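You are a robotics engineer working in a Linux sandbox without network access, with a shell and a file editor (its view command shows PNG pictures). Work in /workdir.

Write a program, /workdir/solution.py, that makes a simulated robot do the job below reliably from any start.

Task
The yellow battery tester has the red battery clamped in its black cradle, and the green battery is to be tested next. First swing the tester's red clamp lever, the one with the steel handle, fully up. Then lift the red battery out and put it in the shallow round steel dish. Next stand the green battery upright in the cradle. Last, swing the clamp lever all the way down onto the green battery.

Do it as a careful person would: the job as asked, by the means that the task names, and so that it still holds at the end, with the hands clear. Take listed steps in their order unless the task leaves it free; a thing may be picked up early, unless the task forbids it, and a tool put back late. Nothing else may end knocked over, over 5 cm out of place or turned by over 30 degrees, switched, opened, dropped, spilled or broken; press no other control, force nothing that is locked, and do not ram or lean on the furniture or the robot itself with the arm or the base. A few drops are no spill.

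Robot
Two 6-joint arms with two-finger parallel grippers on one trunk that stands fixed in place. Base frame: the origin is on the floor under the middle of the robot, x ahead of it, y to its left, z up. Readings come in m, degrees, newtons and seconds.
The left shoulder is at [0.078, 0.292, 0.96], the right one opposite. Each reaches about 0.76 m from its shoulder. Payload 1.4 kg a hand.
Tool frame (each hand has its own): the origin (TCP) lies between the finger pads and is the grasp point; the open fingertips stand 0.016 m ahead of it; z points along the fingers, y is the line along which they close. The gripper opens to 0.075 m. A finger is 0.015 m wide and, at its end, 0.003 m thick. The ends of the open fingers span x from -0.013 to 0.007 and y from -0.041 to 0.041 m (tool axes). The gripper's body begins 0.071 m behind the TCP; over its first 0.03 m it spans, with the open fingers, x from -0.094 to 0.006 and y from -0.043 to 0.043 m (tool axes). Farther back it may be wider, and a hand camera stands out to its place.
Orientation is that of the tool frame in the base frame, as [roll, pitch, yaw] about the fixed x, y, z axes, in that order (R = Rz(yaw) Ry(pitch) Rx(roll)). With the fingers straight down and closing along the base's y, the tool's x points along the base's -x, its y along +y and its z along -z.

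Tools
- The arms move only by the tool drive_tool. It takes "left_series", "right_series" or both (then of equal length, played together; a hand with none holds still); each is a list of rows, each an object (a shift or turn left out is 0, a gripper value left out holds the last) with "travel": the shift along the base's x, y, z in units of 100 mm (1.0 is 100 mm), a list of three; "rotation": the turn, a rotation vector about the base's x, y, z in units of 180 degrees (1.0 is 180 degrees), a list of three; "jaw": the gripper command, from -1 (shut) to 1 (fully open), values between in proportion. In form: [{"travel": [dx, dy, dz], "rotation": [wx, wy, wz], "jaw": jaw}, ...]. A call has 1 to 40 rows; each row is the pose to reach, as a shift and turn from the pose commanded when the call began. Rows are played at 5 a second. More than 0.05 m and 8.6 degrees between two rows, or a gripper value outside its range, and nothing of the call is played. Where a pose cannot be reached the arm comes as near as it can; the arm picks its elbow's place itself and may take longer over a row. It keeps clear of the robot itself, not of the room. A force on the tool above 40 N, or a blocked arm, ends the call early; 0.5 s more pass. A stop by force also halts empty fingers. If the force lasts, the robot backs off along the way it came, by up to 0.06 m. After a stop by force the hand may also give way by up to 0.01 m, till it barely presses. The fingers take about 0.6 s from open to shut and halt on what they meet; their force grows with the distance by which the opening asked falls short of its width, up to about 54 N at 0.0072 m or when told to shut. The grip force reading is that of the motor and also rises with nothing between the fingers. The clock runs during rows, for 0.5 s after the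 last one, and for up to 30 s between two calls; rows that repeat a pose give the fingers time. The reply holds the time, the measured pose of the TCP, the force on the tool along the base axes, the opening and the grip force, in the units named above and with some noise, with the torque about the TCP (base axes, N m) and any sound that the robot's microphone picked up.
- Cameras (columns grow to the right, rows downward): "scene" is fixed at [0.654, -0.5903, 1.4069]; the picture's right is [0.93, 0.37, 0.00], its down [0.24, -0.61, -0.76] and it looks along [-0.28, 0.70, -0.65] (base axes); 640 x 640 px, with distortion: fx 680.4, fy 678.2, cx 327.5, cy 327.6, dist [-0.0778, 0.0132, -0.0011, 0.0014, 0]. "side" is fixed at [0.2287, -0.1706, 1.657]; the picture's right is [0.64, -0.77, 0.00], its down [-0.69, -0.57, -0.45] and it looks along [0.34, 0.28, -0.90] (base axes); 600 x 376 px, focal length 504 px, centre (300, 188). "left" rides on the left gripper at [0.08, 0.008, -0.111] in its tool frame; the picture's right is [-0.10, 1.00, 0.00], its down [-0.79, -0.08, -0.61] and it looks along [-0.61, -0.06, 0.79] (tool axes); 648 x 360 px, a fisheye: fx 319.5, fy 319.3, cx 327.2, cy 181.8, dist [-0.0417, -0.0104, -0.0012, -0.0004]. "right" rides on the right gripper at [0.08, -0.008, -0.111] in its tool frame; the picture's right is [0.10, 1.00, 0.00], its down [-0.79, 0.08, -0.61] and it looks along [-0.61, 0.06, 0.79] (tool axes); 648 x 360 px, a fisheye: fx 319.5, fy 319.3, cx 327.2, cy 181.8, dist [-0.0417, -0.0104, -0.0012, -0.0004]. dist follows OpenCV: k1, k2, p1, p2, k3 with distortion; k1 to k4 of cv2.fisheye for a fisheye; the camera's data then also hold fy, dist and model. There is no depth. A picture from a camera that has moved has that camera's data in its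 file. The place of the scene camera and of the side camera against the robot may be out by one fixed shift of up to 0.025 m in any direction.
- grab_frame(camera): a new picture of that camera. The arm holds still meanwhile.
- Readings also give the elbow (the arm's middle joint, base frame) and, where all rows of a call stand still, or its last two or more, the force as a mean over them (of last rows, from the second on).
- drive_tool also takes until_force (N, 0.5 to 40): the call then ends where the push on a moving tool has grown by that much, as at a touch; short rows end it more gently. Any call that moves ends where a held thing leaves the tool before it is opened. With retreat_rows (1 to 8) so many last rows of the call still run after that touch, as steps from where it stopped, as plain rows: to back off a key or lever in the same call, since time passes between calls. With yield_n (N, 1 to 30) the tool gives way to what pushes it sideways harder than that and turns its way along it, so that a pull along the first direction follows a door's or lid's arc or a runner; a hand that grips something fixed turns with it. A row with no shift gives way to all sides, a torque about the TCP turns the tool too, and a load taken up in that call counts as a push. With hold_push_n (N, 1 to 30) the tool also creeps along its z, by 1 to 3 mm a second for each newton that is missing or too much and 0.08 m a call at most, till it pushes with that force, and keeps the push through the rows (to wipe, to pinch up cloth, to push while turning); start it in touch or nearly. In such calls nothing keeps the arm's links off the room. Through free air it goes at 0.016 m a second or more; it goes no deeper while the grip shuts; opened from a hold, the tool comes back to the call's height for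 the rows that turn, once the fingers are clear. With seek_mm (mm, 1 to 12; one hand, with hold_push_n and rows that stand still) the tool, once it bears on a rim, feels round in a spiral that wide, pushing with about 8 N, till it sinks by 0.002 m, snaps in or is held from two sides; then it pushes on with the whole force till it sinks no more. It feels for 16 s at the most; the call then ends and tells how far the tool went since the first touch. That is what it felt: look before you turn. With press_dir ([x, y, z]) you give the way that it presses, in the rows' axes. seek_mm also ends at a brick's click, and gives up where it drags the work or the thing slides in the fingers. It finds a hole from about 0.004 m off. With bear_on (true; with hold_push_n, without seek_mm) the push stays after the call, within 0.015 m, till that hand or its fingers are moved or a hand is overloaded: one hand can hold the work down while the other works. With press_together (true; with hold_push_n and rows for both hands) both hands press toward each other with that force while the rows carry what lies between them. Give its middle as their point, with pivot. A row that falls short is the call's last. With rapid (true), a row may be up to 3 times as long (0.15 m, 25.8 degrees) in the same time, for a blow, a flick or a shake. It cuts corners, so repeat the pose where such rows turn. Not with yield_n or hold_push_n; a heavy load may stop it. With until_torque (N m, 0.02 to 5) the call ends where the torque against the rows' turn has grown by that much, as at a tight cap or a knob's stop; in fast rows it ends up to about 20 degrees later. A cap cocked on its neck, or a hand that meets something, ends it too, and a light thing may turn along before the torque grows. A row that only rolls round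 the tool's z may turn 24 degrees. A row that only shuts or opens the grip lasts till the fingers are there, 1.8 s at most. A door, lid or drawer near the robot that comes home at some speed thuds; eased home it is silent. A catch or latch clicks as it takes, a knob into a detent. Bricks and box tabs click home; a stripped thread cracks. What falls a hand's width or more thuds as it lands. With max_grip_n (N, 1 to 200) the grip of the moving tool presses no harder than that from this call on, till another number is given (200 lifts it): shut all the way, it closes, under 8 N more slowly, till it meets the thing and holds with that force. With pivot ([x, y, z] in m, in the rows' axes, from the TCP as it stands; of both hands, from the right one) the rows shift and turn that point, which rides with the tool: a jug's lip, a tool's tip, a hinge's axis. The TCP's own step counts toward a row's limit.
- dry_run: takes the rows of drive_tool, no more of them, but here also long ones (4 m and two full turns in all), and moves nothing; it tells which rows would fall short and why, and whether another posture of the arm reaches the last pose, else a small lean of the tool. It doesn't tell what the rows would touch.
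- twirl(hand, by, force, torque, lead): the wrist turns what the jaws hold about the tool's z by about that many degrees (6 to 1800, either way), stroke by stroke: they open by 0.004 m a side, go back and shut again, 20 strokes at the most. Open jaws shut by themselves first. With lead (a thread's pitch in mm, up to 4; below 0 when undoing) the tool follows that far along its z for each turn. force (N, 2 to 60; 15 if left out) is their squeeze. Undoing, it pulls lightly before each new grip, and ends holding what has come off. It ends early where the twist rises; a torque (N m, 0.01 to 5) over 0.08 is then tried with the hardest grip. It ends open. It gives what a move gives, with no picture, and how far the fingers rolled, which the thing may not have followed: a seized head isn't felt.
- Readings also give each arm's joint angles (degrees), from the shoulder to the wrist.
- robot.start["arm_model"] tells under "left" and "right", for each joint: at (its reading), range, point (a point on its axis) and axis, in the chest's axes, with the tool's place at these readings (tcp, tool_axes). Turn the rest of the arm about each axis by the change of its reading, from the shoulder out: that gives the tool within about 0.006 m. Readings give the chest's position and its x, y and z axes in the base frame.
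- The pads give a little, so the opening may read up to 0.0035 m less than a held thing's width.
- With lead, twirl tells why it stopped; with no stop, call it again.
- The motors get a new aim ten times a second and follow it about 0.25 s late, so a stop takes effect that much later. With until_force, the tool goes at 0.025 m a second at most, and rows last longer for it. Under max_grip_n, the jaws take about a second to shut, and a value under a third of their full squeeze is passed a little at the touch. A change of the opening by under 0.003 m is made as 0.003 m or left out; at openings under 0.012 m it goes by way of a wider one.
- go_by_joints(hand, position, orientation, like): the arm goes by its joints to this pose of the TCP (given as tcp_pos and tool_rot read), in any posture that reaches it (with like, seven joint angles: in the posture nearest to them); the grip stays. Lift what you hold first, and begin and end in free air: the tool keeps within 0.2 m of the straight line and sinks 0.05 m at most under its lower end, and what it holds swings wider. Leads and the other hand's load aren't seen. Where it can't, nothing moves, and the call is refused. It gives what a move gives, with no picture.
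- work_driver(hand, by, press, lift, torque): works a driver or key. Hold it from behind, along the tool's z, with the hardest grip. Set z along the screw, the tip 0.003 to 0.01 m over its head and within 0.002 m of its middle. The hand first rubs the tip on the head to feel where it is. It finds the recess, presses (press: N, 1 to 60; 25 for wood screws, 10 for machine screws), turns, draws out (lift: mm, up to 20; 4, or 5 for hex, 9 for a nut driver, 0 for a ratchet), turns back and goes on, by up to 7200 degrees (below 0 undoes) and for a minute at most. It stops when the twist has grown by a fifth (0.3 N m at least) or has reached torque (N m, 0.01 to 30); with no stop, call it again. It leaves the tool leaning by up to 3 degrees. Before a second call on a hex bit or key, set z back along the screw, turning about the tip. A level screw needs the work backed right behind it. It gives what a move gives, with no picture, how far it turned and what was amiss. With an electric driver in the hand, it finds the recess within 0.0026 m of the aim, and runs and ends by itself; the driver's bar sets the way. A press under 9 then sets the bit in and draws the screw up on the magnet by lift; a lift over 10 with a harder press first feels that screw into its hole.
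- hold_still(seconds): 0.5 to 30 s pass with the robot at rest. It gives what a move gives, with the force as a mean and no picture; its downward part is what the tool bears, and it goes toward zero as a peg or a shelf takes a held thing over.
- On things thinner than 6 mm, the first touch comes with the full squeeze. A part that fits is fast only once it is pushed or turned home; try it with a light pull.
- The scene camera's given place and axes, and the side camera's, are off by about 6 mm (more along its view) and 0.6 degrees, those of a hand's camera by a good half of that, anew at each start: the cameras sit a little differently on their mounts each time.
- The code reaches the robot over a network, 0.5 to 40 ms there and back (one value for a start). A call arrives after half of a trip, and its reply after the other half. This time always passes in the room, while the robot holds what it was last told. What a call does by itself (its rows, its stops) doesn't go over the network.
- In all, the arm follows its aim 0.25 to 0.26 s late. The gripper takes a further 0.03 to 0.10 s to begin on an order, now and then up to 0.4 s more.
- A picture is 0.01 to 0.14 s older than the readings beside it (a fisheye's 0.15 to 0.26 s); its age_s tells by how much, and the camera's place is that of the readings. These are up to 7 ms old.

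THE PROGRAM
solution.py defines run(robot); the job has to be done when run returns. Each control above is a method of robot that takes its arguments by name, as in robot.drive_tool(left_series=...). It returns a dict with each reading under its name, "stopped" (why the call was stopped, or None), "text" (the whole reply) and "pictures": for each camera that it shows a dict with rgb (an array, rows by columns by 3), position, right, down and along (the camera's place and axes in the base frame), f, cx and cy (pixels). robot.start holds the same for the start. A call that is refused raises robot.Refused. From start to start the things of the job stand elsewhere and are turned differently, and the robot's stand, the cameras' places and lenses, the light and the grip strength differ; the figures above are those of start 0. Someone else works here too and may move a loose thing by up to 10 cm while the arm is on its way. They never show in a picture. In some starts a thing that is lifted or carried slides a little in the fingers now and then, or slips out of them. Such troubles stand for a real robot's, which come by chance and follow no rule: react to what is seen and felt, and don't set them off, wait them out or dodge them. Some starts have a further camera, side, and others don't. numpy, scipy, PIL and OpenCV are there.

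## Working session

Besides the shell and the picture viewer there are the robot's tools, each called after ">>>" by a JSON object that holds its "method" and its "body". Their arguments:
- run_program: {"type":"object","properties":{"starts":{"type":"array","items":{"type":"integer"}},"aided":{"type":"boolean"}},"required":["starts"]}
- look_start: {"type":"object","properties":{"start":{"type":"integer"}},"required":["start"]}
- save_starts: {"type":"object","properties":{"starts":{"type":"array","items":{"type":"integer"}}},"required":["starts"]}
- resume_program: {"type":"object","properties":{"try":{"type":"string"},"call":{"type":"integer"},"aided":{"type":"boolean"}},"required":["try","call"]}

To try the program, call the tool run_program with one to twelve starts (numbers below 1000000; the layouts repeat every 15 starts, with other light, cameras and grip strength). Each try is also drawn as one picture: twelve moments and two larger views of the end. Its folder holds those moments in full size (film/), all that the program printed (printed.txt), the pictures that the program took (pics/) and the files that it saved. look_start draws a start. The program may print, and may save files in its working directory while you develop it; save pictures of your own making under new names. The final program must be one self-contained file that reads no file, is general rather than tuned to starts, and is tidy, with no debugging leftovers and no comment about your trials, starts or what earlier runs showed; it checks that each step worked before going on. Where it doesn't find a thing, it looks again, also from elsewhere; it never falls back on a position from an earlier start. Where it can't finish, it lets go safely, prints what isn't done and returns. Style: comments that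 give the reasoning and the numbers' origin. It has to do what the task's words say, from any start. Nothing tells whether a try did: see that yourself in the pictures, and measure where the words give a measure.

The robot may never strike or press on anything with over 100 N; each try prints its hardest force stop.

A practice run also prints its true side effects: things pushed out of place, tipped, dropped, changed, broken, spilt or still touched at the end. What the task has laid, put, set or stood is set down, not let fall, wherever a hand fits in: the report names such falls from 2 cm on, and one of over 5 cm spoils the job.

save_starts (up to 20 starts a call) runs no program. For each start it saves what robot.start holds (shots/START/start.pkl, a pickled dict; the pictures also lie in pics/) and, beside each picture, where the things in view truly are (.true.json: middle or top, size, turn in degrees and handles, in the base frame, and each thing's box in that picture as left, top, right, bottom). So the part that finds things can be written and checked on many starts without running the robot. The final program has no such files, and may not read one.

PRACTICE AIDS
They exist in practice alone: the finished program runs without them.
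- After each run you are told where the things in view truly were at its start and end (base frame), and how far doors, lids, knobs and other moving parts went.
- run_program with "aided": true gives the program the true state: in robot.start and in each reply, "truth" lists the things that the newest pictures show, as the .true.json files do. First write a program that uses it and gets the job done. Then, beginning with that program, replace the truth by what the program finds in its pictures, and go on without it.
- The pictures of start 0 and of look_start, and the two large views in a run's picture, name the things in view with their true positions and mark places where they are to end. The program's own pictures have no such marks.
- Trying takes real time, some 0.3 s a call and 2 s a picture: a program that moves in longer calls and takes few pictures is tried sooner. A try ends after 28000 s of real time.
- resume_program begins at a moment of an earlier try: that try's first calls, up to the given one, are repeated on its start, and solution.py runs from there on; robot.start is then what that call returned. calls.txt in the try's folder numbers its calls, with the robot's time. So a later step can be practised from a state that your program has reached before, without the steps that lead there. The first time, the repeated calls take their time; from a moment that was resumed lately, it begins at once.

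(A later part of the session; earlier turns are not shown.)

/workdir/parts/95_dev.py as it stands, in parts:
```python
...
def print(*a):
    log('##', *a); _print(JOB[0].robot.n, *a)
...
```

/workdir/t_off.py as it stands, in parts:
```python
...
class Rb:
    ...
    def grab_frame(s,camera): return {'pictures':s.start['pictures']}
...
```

```bash
cd /workdir && grep -n "> pick\|> put_in\|SURVEY" runs/010_start6/log.txt | cut -c1-200; awk '/> pick/{c++} c==1' runs/010_start6/log.txt | head -42 | sed 's/  */ /g' | cut -c1-230; cat runs/010_start6/printed.txt
```

```text
11:SURVEY 4 tester [463.1 132.  780. ] -0.2 lev 0.9 {'red': (array([-0.3, -0.1, 56.1]), 0), 'green': (array([-79.1,   8.6,  16.4]), 78)} dish [-161.3 -272.5    0. ] cpu 4
26:SURVEY 8 tester [463.2 132.  780. ] -0.2 lev 1.0 {'red': (array([-0.4, -0.1, 56.1]), 0), 'green': (array([-79.1,   8.6,  16.4]), 78)} dish [-161.2 -272.5    0. ] cpu 6
101:SURVEY 66 tester [465.5 133.  780. ] -0.8 lev 98.2 {'red': (array([-0.3, -0.1, 56. ]), 0), 'green': (array([-81.6,   6.6,  16.4]), 77)} dish [-160.9 -275.2    0. ] cpu 17
103: > pick ['red']
126:SURVEY 77 tester [465.5 133.  780. ] -0.8 lev 98.2 {'red': (array([-0.3, -0.1, 56. ]), 0), 'green': (array([-81.5,   6.7,  16.4]), 76)} dish [-160.9 -275.1    0. ] cpu 22
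128: > pick ['red']
149: > put_in_dish []
177:SURVEY 106 tester [452.5 140.  780. ] 0.5 lev 96.1 {'red': (array([-162.3, -268.7,   33.1]), 1), 'green': (array([-95.1, -15.6,  29.1]), 1)} dish [-154.  -280.2    0. ] cpu 31
179: > pick ['green']
197: > put_in_cradle []
233:SURVEY 138 tester [453.1 140.3 780. ] 0.3 lev 96.1 {'red': (array([-162.1, -269.5,   33.1]), 2), 'green': (array([ 1.7,  0.7, 56.6]), 0)} dish [-153.6 -280.9    0. ] cpu 42
315:SURVEY 201 tester [445.6 139.9 780. ] 2.9 lev 1.0 {'red': (array([-166.4, -262. ,   33.1]), 2), 'green': (array([ 1.6,  0.2, 56.1]), 0)} dish [-158.5 -273.8    0. ] cpu 55
 > pick ['red']
 grip chosen left (45, np.float64(7.588120863766012))
 67 t109 l move [-44.3 -7. 109.2] err [-2. -0.7 -2.3] [-0.2 -0. -0.1] F [-0. -1. 2.] My 0.03 op 74.9 str 
 68 left loc tester sh 0.67 n 161 d [-3.4 1.1 0.9] [-0.5 0.3 0.7] LEV 100.0 B[0.452, 0.119, 0.837] t0 B[0.376, 0.11, 0.81] t0 TES [0.472, 0.074, 0.826] -91.0 t0
 68 left loc red sh 0.88 n 98 d [0.5 0.6 0.3] [-0.2 0.3 -0. ] 
 69 t111 l move [-19.1 -4.6 90.9] err [ 1.7 -2. 0.4] [-0.5 -0.3 -0.1] F [-4. 2. 1.] My 0.08 op 64.8 str 
 70 left loc tester sh 0.63 n 171 d [0.4 0.5 0.5] [ 0. 0.1 -0. ] LEV 100.0 B[0.452, 0.119, 0.837] t0 B[0.376, 0.11, 0.81] t0 TES [0.472, 0.074, 0.826] -91.0 t0
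 70 left loc red sh 0.85 n 112 d [ 0.6 -0. 0.2] [ 0.1 -0.5 0. ] 
 71 t113 l move [ 2.6 -1.9 70.8] err [ 1.8 -2.4 1.3] [-0.6 -0.3 -0.2] F [-4. 2. 1.] My -0.02 op 64.8 str 
 72 t114 l move [-2.7 2.3 65.9] err [-3.5 1.9 -3.6] [ 0.4 0.6 -0.3] F [ 2. -1. -1.] My 0.00 op 64.8 str 
 73 t115 l move [ 0.7 0.7 69.7] err [-0.1 0.2 0.2] [-0. 0.1 -0. ] F [-2. 2. -2.] My -0.04 op 64.8 str 
 74 left loc tester sh 0.56 n 198 d [-0.1 -0.2 0.8] [ 0. -0.2 0.1] LEV 100.0 B[0.452, 0.119, 0.837] t0 B[0.376, 0.11, 0.81] t0 TES [0.472, 0.074, 0.826] -91.0 t0
## Trouble: the left camera doesn't see the tester where it was
 > withdraw []
 75 t118 l move [-28.9 -1.9 106.3] err [-1.6 1.5 -3.7] [ 0.2 0.2 -0.2] F [ 2. -2. -1.] My 0.03 op 64.8 str 
 76 t121 l move [-223.2 284.3 247.8] err [-3.8 0.3 -2.2] [-0.5 0.8 -0.1] F [-1. -2. -2.] My -0.03 op 64.8 str 
 77 scene loc tester sh 0.97 n 275 d [-0. -0. -0.] [-0. -0. 0.] LEV 100.0 B[0.452, 0.119, 0.837] t0 B[0.376, 0.11, 0.81] t0
 77 lever scene [98.18, 0.88] LEV 100.0 B[0.452, 0.119, 0.837] t0 B[0.376, 0.11, 0.81] t0
 77 scene loc red sh 1.00 n 59 d [-0.3 -0.1 -0.1] [ 0.1 -0.1 0. ] 
 77 scene loc green sh 0.00 n 0 d [0. 0. 0.] [0. 0. 0.] 
 find_cells scene green [(array([-79.3, -0.4, 22.1]), np.float64(0.21), np.float64(0.87))]
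 77 scene loc green sh 0.97 n 70 d [ 0.3 -0.7 0.6] [ 0.7 0.2 -0.1] 
 77 dish scene [-160.9 -275.1 0. ] 0.77
SURVEY 77 tester [465.5 133. 780. ] -0.8 lev 98.2 {'red': (array([-0.3, -0.1, 56. ]), 0), 'green': (array([-81.5, 6.7, 16.4]), 76)} dish [-160.9 -275.1 0. ] cpu 22
## Step: put the red battery in the dish
4 Step: swing the lever up
6 Trouble: the left camera doesn't see the tester where it was
8 Step: swing the lever up
66 Step: put the red battery in the dish
74 Trouble: the left camera doesn't see the tester where it was
77 Step: put the red battery in the dish
106 Step: stand the green battery in the cradle
138 Step: swing the lever down
201 Done.
```

```bash
cd /workdir && sed -n 128,160p runs/010_start6/log.txt | sed 's/  */ /g' | cut -c1-230; for r in 1 2 9 13 0; do echo == $r; awk '/> pick/{c++} c==1' runs/010_start$r/log.txt | awk '/ grip [0-9]/{f=1} f' | head -8 | sed 's/  */ /g' | cut -c1-200; done
```

```text
 > pick ['red']
 grip chosen left (45, np.float64(7.586621098502256))
 78 t127 l move [-44.1 -7.5 109.5] err [-1.8 -1.2 -1.9] [-0.4 0.4 -0.2] F [-1. 0. 2.] My -0.01 op 74.9 str 
 79 left loc tester sh 0.68 n 167 d [-0.4 -0.8 -0.6] [-0. -0. 0.2] LEV 100.0 B[0.452, 0.119, 0.837] t0 B[0.376, 0.11, 0.81] t0 TES [0.472, 0.074, 0.826] -91.0 t0
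 79 left loc red sh 0.89 n 100 d [1.4 0.7 0.3] [-0.1 -0.1 0. ] 
 80 t130 l move [-18.8 -4.7 91.4] err [ 1.1 -2.3 0.9] [-0.6 -0.3 -0.1] F [-3. 1. 1.] My 0.04 op 64.8 str 
 81 left loc tester sh 0.66 n 175 d [0.1 1. 0.5] [ 0. -0. -0.1] LEV 100.0 B[0.452, 0.119, 0.837] t0 B[0.376, 0.11, 0.81] t0 TES [0.472, 0.074, 0.826] -91.0 t0
 81 left loc red sh 0.87 n 114 d [-0.9 -0.1 0.3] [0.1 0.5 0. ] 
 82 t132 l move [ 1.7 -1.7 70.7] err [ 1.5 -2.2 1. ] [-0.4 -0.4 -0.3] F [-3. 2. 1.] My 0.02 op 64.8 str 
 83 t133 l move [ 0.9 0.3 69.7] err [ 0.7 -0.2 0. ] [-0.1 -0.2 0.1] F [-0. -0. 1.] My 0.08 op 64.8 str 
 84 left loc tester sh 0.62 n 197 d [-1.2 -0.6 0.2] [0.1 0.1 0. ] LEV 100.0 B[0.452, 0.119, 0.837] t0 B[0.376, 0.11, 0.81] t0 TES [0.472, 0.074, 0.826] -91.0 t0
 84 left loc red sh 0.88 n 137 d [ 0.7 -0.1 0.2] [-0.2 -0.1 0. ] 
 85 t135 l move [ 1.3 0.4 70.4] err [ 0.4 -0.1 0.6] [-0. 0.1 -0.1] F [ 2. 0. -1.] My 0.05 op 64.8 str 
 86 grip 31.0 F 59.9
 87 t137 l move [ 1.4 -0.1 70.7] err [0.3 0.2 0.4] [ 0. -0.1 0.2] F [-1. 1. -2.] My -0.11 op 31.0 str [ 0. -0.4 -0.3 -0.9 0.3 0. ]
 88 t139 l move [-3.5 1.5 87.8] err [-4.6 1.9 -8.5] [ 0.9 1.6 -0.5] F [ 4. -2. -5.] My 0.11 op 31.0 str [ 0. -0.4 -0.3 -0.9 0.3 0. ]
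 89 t140 l move [ 4.2 -2.1 100.4] err [ 3. -1.8 4.1] [-0.6 -0.8 0.1] F [ 0. 0. -4.] My -0.03 op 31.0 str [ 0. -0.4 -0.3 -0.9 0.3 0. ]
 90 t141 l move [-0.4 0.9 93.9] err [-1.5 1.3 -2.4] [ 0.1 0. -0.2] F [ 0. -0. -1.] My 0.04 op 31.0 str [ 0. -0.4 -0.3 -0.9 0.3 0. ]
 91 left loc tester sh 0.80 n 168 d [-12.9 6.1 -0.3] [-0.2 -0.4 1.2] LEV 97.9 B[0.45, 0.12, 0.861] t0 B[0.376, 0.11, 0.81] t0 TES [0.46, 0.082, 0.826] -89.0 t0
 91 left loc red sh 0.94 n 110 d [-1.9 -0. 0.1] [-0.1 -2.3 0. ] 
 held [10.8 0.2 8.1] axis [-0.68, 0.007, -0.733] foot [12. -5.5 51.6] lean 1.7
 > put_in_dish []
 92 t148 l move [-161.2 -277.6 83.3] err [-1.3 -0.1 -2. ] [0.3 0.1 0.1] F [-0. 0. 1.] My 0.00 op 31.0 str [ 0. -0.4 -0.3 -0.9 0.3 0. ]
 93 left loc tester sh 0.00 n 0 d [0. 0. 0.] [0. 0. 0.] LEV 97.9 B[0.278, -0.14, 0.847] t3 B[0.344, 0.11, 0.81] t0 TES [0.46, 0.082, 0.826] -89.0 t0
 93 left loc red sh 0.87 n 116 d [ 0.9 -2.6 -1. ] [ 4.6 0.8 -0. ] 
 held [ 9.5 -0.3 10.6] axis [-0.734, -0.019, -0.679] foot [-161.8 -275.4 40.1] lean 5.0
 94 dish scene [-160.9 -276.6 0. ] 0.72
 95 dish left [-154.7 -293. 0. ] 0.41
 96 t150 l move [-162.9 -274. 61.2] err [-1.8 -0.3 -1.1] [ 0.3 -0.3 0. ] F [ 0. -1. 2.] My -0.05 op 31.0 str [ 0. -0.4 -0.3 -0.9 0.3 0. ]
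 > lower [0.015]
 97 t152 l move [-161.6 -272.7 55.9] err [-0.5 1. -1.3] [ 0.2 -0. 0. ] F [ 0. -0. 2.] My -0.02 op 31.0 str [-0.1 -0.4 -0.3 -0.9 0.2 0.1]
 98 t153 l move [-161.1 -273.3 51.9] err [-0. 0.4 -0. ] [ 0.1 0.1 -0. ] F [-1. 2. 1.] My 0.00 op 31.0 str [-0.1 -0.3 -0.2 -1.1 0.2 0.1]
 99 t154 l move [-159.8 -276. 52.3] err [ 1.3 -2.3 4.4] [-0.9 -0.6 0.2] F [-0. 1. 3.] My 0.05 op 31.0 str [-0.1 0. -0.2 -1.1 0.2 0.1]
== 1
 74 grip 30.5 F 54.1
 75 t106 l move [ 0.8 -1.3 70.4] err [0.6 0.4 0.6] [0. 0. 0.1] F [-0. -0. -2.] My -0.16 op 30.5 str [ 0. -0.4 -0.3 -1.2 0.1 0. ]
 76 t108 l move [ 1.1 -3.6 94.8] err [ 0.8 -1.9 -1. ] [-0.1 -0.1 -0.3] F [-1. 1. -4.] My -0.05 op 30.5 str [ 0. -0.4 -0.3 -1.2 0.1 0. ]
 77 left loc tester sh 0.91 n 203 d [-1.5 -1.4 1.1] [ 0. -0.4 -0.3] LEV 99.8 B[0.506, 0.141, 0.862] t0 B[0.356, 0.291, 0.81] t0 TES [0.523, 0.099, 0.826] -92.0 t0
 77 left loc red sh 0.98 n 124 d [-0.1 -0.6 0.7] [ 0.3 -1.8 -0.1] 
 held [10.4 -0.6 7.6] axis [-0.805, -0.007, -0.593] foot [ 3.2 -2.5 51.6] lean 0.4
 > put_in_dish []
 78 t115 l move [-120.5 -332.2 80.8] err [-0.8 -1.5 -4.2] [ 0.8 -0.2 -0.6] F [ 1. -1. 0.] My 0.05 op 30.2 str [ 0. -0.4 -0.3 -1.2 0.1 0. ]
== 2
 83 grip 30.4 F 53.1
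 84 t118 r move [-0.1 0.3 67.5] err [ 0.4 -0.3 0.4] [-0. -0.1 -0.1] F [ 4. 2. -1.] My -0.08 op 30.4 str [ 0. -0.5 -0.3 -0.7 0.3 -0. ]
 85 t120 r move [-1.4 0.3 89.2] err [-0.9 -0.3 -3.9] [-0.3 0.5 0.1] F [ 0. -1. -4.] My -0.06 op 30.4 str [ 0. -0.5 -0.3 -0.7 0.3 -0. ]
 86 t121 r move [-0.5 -0.7 92.6] err [-0. -1.3 -0.5] [-0.1 -0.2 -0.2] F [ 6. 3. -2.] My 0.04 op 30.4 str [ 0. -0.5 -0.3 -0.7 0.3 -0. ]
 87 right loc tester sh 0.94 n 225 d [0.5 0. 0.4] [-0.1 -0.2 0.1] LEV 99.7 B[0.551, -0.04, 0.863] t0 B[0.55, 0.08, 0.81] t0 TES [0.571, -0.084, 0.826] -91.0 t0
 87 right loc red sh 0.97 n 105 d [-0.9 0.3 0.4] [-0.4 0.1 -0. ] 
 held [6.6 0.3 8.2] axis [-0.602, 0.004, -0.799] foot [-0.4 -0.9 52.6] lean 1.0
 > put_in_dish []
== 9
 71 grip 30.4 F 52.0
 72 t106 l move [ 0.3 -0.8 68.3] err [ 0.2 -0. 0.4] [-0. -0.1 -0. ] F [ 3. -1. -1.] My -0.07 op 30.4 str [ 0. -0.5 -0.3 -0.8 0.1 0. ]
 73 t108 l move [-0.5 -1. 91.6] err [-0.6 -0.2 -2.3] [ 0.1 0.5 -0. ] F [-0. 1. -4.] My -0.04 op 30.4 str [ 0. -0.5 -0.3 -0.8 0.1 0. ]
 74 left loc tester sh 0.99 n 312 d [-5.3 0.5 1.4] [-0.2 -0.1 -0.3] LEV 100.0 B[0.55, 0.164, 0.86] t1 B[0.55, 0.28, 0.81] t0 TES [0.566, 0.121, 0.826] -91.0 t0
 74 left loc red sh 0.90 n 103 d [-1. -0.4 1. ] [ 0.5 -0.6 -0. ] 
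 held [ 7.3 -0.5 7.9] axis [-0.606, -0.006, -0.795] foot [ 4.1 -1.7 50.4] lean 0.8
 > put_in_dish []
 75 t113 l move [ -86.8 -225.1 82.6] err [-0.4 1.3 -0.2] [ 0.7 0.2 -0.1] F [-2. 2. -1.] My 0.04 op 30.4 str [ 0. -0.5 -0.3 -0.8 0.1 0. ]
== 13
 124 grip 32.7 F 55.4
 125 t161 l move [ 0.4 -1.3 71.6] err [ 0.2 -0. 0.4] [-0.1 -0.1 -0.1] F [-1. 0. -0.] My -0.01 op 32.7 str [ 0. -0.5 -0.3 -0.9 -0. 0. ]
 126 t163 l move [-2.6 -1.7 93.4] err [-2.8 -0.4 -3.8] [-0.1 0.2 0.1] F [ 0. 0. -4.] My -0.05 op 32.7 str [ 0. -0.5 -0.3 -0.9 -0. 0. ]
 127 t164 l move [-1.5 -0.1 94.8] err [-1.6 1.2 -2.4] [ 0.1 0.2 -0. ] F [-5. 2. -3.] My -0.04 op 32.7 str [ 0. -0.5 -0.3 -0.9 -0. 0. ]
 128 left loc tester sh 0.96 n 279 d [-0.8 -0.4 0.4] [-0.1 -0.1 0.1] LEV 99.4 B[0.598, 0.112, 0.86] t0 B[0.6, 0.23, 0.81] t0 TES [0.62, 0.067, 0.826] -90.0 t0
 128 left loc red sh 0.82 n 103 d [ 2.7 -0.8 -2. ] [0.5 2.7 0. ] 
 held [ 8.8 0.1 13.5] axis [-0.682, 0.002, -0.731] foot [-1.6 0.7 49.4] lean 5.0
 > put_in_dish []
== 0
 370 grip 30.3 F 54.0
 371 t462 l move [ 0.1 1.3 68.7] err [ 0.4 -0. 0.3] [-0. -0. -0.] F [-3. 1. 0.] My 0.03 op 30.3 str [ 0. -0.6 -0.4 -1.2 -0. 0. ]
 372 t464 l move [-1.3 0.6 95.4] err [-1.2 -0.2 1. ] [0.2 0.3 0.1] F [-0. 1. -4.] My -0.04 op 30.3 str [ 0. -0.6 -0.4 -1.2 -0. 0. ]
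 373 left loc tester sh 0.83 n 166 d [-0.3 0.8 1.4] [ 0.1 -0.3 0.1] LEV 97.4 B[0.639, 0.089, 0.863] t0 B[0.601, 0.168, 0.81] t0 TES [0.645, 0.04, 0.826] -109.0 t0
 373 left loc red sh 0.96 n 109 d [-0.1 -0.2 0.4] [-0.4 -2. 0.1] 
 held [ 9.2 -0.2 7.7] axis [-0.795, -0.002, -0.607] foot [ 0.6 0.1 53. ] lean 0.7
 > put_in_dish []
 374 t470 l move [ -39.5 -298.3 74.5] err [-5.9 4.6 -9.5] [1.3 0.4 0.1] F [-2. 2. 0.] My 0.02 op 30.3 str [ 0. -0.6 -0.4 -1.2 -0. 0. ]
```

```bash
cd /workdir && cat > solution.py <<'E'
import numpy as np
def run(robot):
    print(list(robot.start.keys()))
    def st(o):
        out=''
        for t in o.get('truth',[]):
            if t['name']=='battery tester': out+=' TES %s %s t%s z%s'%(t['centre'],t.get('yaw'),t.get('tilt'),t.get('foot_top_z'))
            if t['name']=='torch battery' and t['centre'][2]>.82: out+=' B%s t%s'%(t['centre'],t.get('tilt'))
        return out
    for k in range(12):
        o=robot.drive_tool(left_series=[{'travel':[0,0,.04]}]*2)
        p=robot.grab_frame(camera='scene')
        print(k,o['left_tcp_pos'],o['left_ft_force'],st(p),[l for l in o['text'].split('\n') if not l.startswith(('left','right','chest','time','stops'))])
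E
sed -n 84,90p runs/010_start6/calls.txt | cut -c1-200
```

```text
84 132.8 s grab_frame
85 134.8 s drive_tool
86 136.1 s drive_tool
87 137.2 s drive_tool
88 139.2 s drive_tool
89 140.3 s drive_tool
90 141.2 s drive_tool
```

>>> {"method": "resume_program", "body": {"try": "010_start6", "call": 86, "aided": true}}

```text
start 6: the program ran to its end; ended at 148 s after 24 calls; force stops 0; side effects: test cell is still touched; picture: runs/014_start6/film.png
truly, at the start (base frame, m): battery tester contact arm middle [0.459, 0.118, 0.884], turned to 1.1 degrees (shut 0.0, open 100.0); torch battery middle [0.449, 0.118, 0.837], turned -90.0 degrees; steel parts dish middle [0.287, -0.153, 0.793], turned 179.0 degrees; torch battery middle [0.376, 0.11, 0.81], turned 9.0 degrees; battery tester cradle top [0.45, 0.118, 0.807], turned -90.0 degrees; dry ball bearing middle [0.5, -0.163, 0.787], turned -90.0 degrees; bearing packer lid middle [0.596, -0.268, 0.827], turned to -0.0 degrees (shut 0.0, open 100.0); bearing packer lever middle [0.598, -0.368, 0.876], turned to -0.0 degrees (shut 0.0, open 14.0); bearing packer middle [0.62, -0.313, 0.809], turned -90.0 degrees; battery tester test button middle [0.437, 0.034, 0.811], slid to -0.0 (shut 0.0, open 0.005); battery tester middle [0.47, 0.074, 0.826], turned -90.0 degrees; sanding block middle [0.49, -0.58, 0.797], turned -90.0 degrees; new spark plug middle [0.56, 0.282, 0.829], turned -90.0 degrees; polishing pad middle [0.6, -0.58, 0.794]; cylinder head middle [0.56, 0.327, 0.799], turned -90.0 degrees; old spark plug middle [0.56, 0.372, 0.829], turned -90.0 degrees
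truly, at the end (base frame, m): battery tester contact arm middle [0.501, 0.119, 0.901], turned to 100.0 degrees (shut 0.0, open 100.0); torch battery middle [0.447, 0.121, 0.875], turned -91.0 degrees; steel parts dish middle [0.287, -0.153, 0.793], turned 179.0 degrees; torch battery middle [0.376, 0.11, 0.81], turned 9.0 degrees; battery tester cradle top [0.45, 0.119, 0.807], turned -90.0 degrees; battery tester middle [0.471, 0.075, 0.826], turned -90.0 degrees; battery tester test button middle [0.438, 0.035, 0.811], slid to -0.0 (shut 0.0, open 0.005); new spark plug middle [0.56, 0.282, 0.829], turned -90.0 degrees; cylinder head middle [0.56, 0.327, 0.799], turned -90.0 degrees; old spark plug middle [0.56, 0.372, 0.829], turned -90.0 degrees; dry ball bearing middle [0.5, -0.163, 0.787], turned -90.0 degrees; combination spanner middle [0.46, 0.439, 0.783], turned -90.0 degrees; sanding block middle [0.49, -0.58, 0.797], turned -90.0 degrees; socket middle [0.58, 0.46, 0.797], turned -90.0 degrees; bearing packer lever middle [0.598, -0.368, 0.876], turned to -0.0 degrees (shut 0.0, open 14.0); brake disc middle [0.83, 0.24, 0.786], turned -90.0 degrees
truly, parts that move: battery tester contact arm turns from 0 (shut) to 100 (open) degrees: 1.1 at the start, 1.1 to 100 on the way, 100 at the end; bearing packer lid turns from 0 (shut) to 100 (open) degrees: -0 at the start, -0 to -0 on the way, -0 at the end; bearing packer lever turns from 0 (shut) to 14 (open) degrees: -0 at the start, -0 to -0 on the way, -0 at the end; battery tester test button slides from 0 (shut) to 5 (open) mm: -0 at the start, -0 to -0 on the way, -0 at the end
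['stopped', 'text', 'time', 'left_tcp_pos', 'left_tool_rot', 'left_ft_force', 'left_mean force', 'left_ft_torque', 'left_opening', 'left_grip_force', 'left_joint angles', 'left_elbow', 'right_tcp_pos', 'right_tool_rot', 'right_ft_force', 'right_mean force', 'right_ft_torque', 'right_opening', 'right_grip_force', 'right_joint angles', 'right_elbow', "left joints allow a turn about the tool's z of", 'chest position', 'chest axes', 'truth', 'pictures', 'arm_model']
0 [0.4542, 0.1135, 0.8552] [0.2, 0.2, -2.7]  B[0.451, 0.119, 0.838] t0 TES [0.472, 0.075, 0.826] -91.0 t0 z[0.78, 0.872] []
1 [0.4524, 0.1146, 0.8553] [1.2, -0.1, -2.9]  B[0.449, 0.121, 0.838] t1 TES [0.472, 0.075, 0.826] -91.0 t0 z[0.78, 0.872] []
2 [0.4513, 0.1154, 0.8568] [-0.2, 0.3, -3.2]  B[0.448, 0.121, 0.839] t1 TES [0.471, 0.075, 0.826] -90.0 t0 z[0.78, 0.872] []
3 [0.4511, 0.1157, 0.8609] [-0.1, -0.2, -4.9]  B[0.448, 0.122, 0.843] t1 TES [0.471, 0.075, 0.826] -90.0 t0 z[0.78, 0.872] []
4 [0.4507, 0.1156, 0.8653] [1.4, 0.1, -3.0]  B[0.447, 0.122, 0.848] t1 TES [0.471, 0.075, 0.826] -90.0 t0 z[0.78, 0.872] []
5 [0.4502, 0.116, 0.8682] [0.1, 0.3, -3.2]  B[0.447, 0.122, 0.851] t2 TES [0.471, 0.075, 0.826] -90.0 t0 z[0.78, 0.872] []
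6 [0.4497, 0.1158, 0.8726] [-1.4, 1.6, -3.9]  B[0.446, 0.122, 0.855] t2 TES [0.471, 0.075, 0.826] -90.0 t0 z[0.78, 0.872] []
7 [0.4508, 0.1154, 0.8772] [3.7, -2.6, -4.3]  B[0.447, 0.121, 0.86] t2 TES [0.471, 0.075, 0.826] -90.0 t0 z[0.78, 0.872] []
8 [0.45, 0.1158, 0.8802] [0.1, 0.7, -3.9]  B[0.446, 0.122, 0.863] t2 TES [0.471, 0.075, 0.826] -90.0 t0 z[0.78, 0.872] []
9 [0.4504, 0.1154, 0.8845] [0.0, 0.2, -3.8]  B[0.447, 0.121, 0.867] t2 TES [0.471, 0.075, 0.826] -90.0 t0 z[0.78, 0.872] []
10 [0.4506, 0.1155, 0.8882] [0.7, -0.2, -3.5]  B[0.447, 0.121, 0.871] t2 TES [0.471, 0.075, 0.826] -90.0 t0 z[0.78, 0.872] []
11 [0.4502, 0.1156, 0.8923] [-0.8, 0.4, -4.8]  B[0.447, 0.121, 0.875] t2 TES [0.471, 0.075, 0.826] -90.0 t0 z[0.78, 0.872] []
```

```bash
cd /workdir && python - <<'E'
import pickle,numpy as np
st,calls=pickle.load(open('runs/010_start6/calls.pkl','rb'))
for n,k,o in calls:
    if 87<=n<=89: print(n,[(np.round(np.array(r['travel'])*100,1).tolist(),np.round(np.array(r['rotation'])*180,1).tolist()) for r in k['left_series']],o['left_tcp_pos'],o['left_tool_rot'],o['left_joint angles'])
rows=[k for n,k,o in calls if n==88][0]['left_series']
open('solution.py','w').write('''import numpy as np
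ROWS=%r
def run(robot):
    def st(o):
        out=''
        for t in o.get('truth',[]):
            if t['name']=='battery tester': out+=' TES %%s %%s t%%s z%%s'%%(t['centre'],t.get('yaw'),t.get('tilt'),t.get('foot_top_z'))
            if t['name']=='torch battery' and t['centre'][2]>.82: out+=' B%%s t%%s'%%(t['centre'],t.get('tilt'))
        return out
    o=robot.drive_tool(left_series=ROWS)
    for k in range(3):
        p=robot.grab_frame(camera='scene' if k<2 else 'left')
        print(k,o['left_tcp_pos'],o['left_ft_force'],st(p))
        o=robot.hold_still(seconds=1)
'''%rows)
E
```

```text
87 [([2.5, -1.1, 3.3], [-0.3, -0.7, 0.1]), ([4.9, -2.1, 6.7], [-0.6, -1.4, 0.2]), ([4.9, -2.1, 6.7], [-0.6, -1.4, 0.2])] [0.4544, 0.1134, 0.8552] [-178.6, 46.6, -172.0] [32.6, 20.2, 0.0, 119.9, 0.4, 117.0, 30.1]
88 [([0.2, -1.2, 7.2], [-0.3, -0.1, -0.4]), ([-0.1, -1.4, 11.4], [-0.3, -0.0, -0.6]), ([-0.4, -1.4, 15.6], [-0.3, 0.0, -0.7]), ([-0.6, -1.4, 19.9], [-0.3, 0.1, -0.8]), ([-0.8, -1.3, 24.2], [-0.3, 0.1, -0.9]), ([-0.9, -1.2, 28.5], [-0.3, 0.1, -0.9]), ([-0.9, -1.2, 28.5], [-0.3, 0.1, -0.9])] [0.4495, 0.1151, 0.8723] [179.8, 45.0, -173.8] [32.7, 17.7, 0.0, 117.6, 6.9, 116.5, 29.7]
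89 [([2.2, 0.7, 2.3], [-0.2, -0.8, 0.8]), ([4.4, 0.0, 6.7], [-0.7, -1.6, 1.0]), ([4.4, 0.0, 6.7], [-0.7, -1.6, 1.0])] [0.4571, 0.1114, 0.8849] [-177.6, 47.2, -171.4] [32.7, 16.8, 0.0, 117.0, 5.8, 116.9, 30.2]
```

>>> {"method": "resume_program", "body": {"try": "010_start6", "call": 87, "aided": true}}

```text
start 6: the program ran to its end; ended at 144 s after 7 calls; force stops 0; side effects: test cell is still touched; picture: runs/015_start6/film.png
truly, at the start (base frame, m): battery tester contact arm middle [0.459, 0.118, 0.884], turned to 1.1 degrees (shut 0.0, open 100.0); torch battery middle [0.449, 0.118, 0.837], turned -90.0 degrees; steel parts dish middle [0.287, -0.153, 0.793], turned 179.0 degrees; torch battery middle [0.376, 0.11, 0.81], turned 9.0 degrees; battery tester cradle top [0.45, 0.118, 0.807], turned -90.0 degrees; dry ball bearing middle [0.5, -0.163, 0.787], turned -90.0 degrees; bearing packer lid middle [0.596, -0.268, 0.827], turned to -0.0 degrees (shut 0.0, open 100.0); bearing packer lever middle [0.598, -0.368, 0.876], turned to -0.0 degrees (shut 0.0, open 14.0); bearing packer middle [0.62, -0.313, 0.809], turned -90.0 degrees; battery tester test button middle [0.437, 0.034, 0.811], slid to -0.0 (shut 0.0, open 0.005); battery tester middle [0.47, 0.074, 0.826], turned -90.0 degrees; sanding block middle [0.49, -0.58, 0.797], turned -90.0 degrees; new spark plug middle [0.56, 0.282, 0.829], turned -90.0 degrees; polishing pad middle [0.6, -0.58, 0.794]; cylinder head middle [0.56, 0.327, 0.799], turned -90.0 degrees; old spark plug middle [0.56, 0.372, 0.829], turned -90.0 degrees
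truly, at the end (base frame, m): battery tester contact arm middle [0.502, 0.119, 0.901], turned to 100.0 degrees (shut 0.0, open 100.0); torch battery middle [0.451, 0.117, 0.862], turned -91.0 degrees; steel parts dish middle [0.287, -0.153, 0.793], turned 179.0 degrees; torch battery middle [0.376, 0.11, 0.81], turned 9.0 degrees; battery tester cradle top [0.451, 0.119, 0.807], turned -90.0 degrees; battery tester middle [0.471, 0.075, 0.826], turned -90.0 degrees; battery tester test button middle [0.438, 0.035, 0.811], slid to -0.0 (shut 0.0, open 0.005); new spark plug middle [0.56, 0.282, 0.829], turned -90.0 degrees; cylinder head middle [0.56, 0.327, 0.799], turned -90.0 degrees; old spark plug middle [0.56, 0.372, 0.829], turned -90.0 degrees; dry ball bearing middle [0.5, -0.163, 0.787], turned -90.0 degrees; combination spanner middle [0.46, 0.439, 0.783], turned -90.0 degrees; socket middle [0.58, 0.46, 0.797], turned -90.0 degrees; sanding block middle [0.49, -0.58, 0.797], turned -90.0 degrees; bearing packer lever middle [0.598, -0.368, 0.876], turned to -0.0 degrees (shut 0.0, open 14.0); brake disc middle [0.83, 0.24, 0.786], turned -90.0 degrees
truly, parts that move: battery tester contact arm turns from 0 (shut) to 100 (open) degrees: 1.1 at the start, 1.1 to 100 on the way, 100 at the end; bearing packer lid turns from 0 (shut) to 100 (open) degrees: -0 at the start, -0 to -0 on the way, -0 at the end; bearing packer lever turns from 0 (shut) to 14 (open) degrees: -0 at the start, -0 to -0 on the way, -0 at the end; battery tester test button slides from 0 (shut) to 5 (open) mm: -0 at the start, -0 to -0 on the way, -0 at the end
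0 [0.4541, 0.1125, 0.8791] [-0.1, 0.2, -3.7]  B[0.451, 0.118, 0.861] t0 TES [0.471, 0.075, 0.826] -90.0 t0 z[0.78, 0.873]
1 [0.4542, 0.1124, 0.8793] [0.4, -0.7, -5.0]  B[0.451, 0.118, 0.862] t0 TES [0.471, 0.075, 0.826] -90.0 t0 z[0.78, 0.873]
2 [0.4543, 0.1123, 0.8794] [0.4, 0.4, -3.7]  B[0.451, 0.118, 0.862] t0 TES [0.471, 0.075, 0.826] -90.0 t0 z[0.78, 0.873]
```

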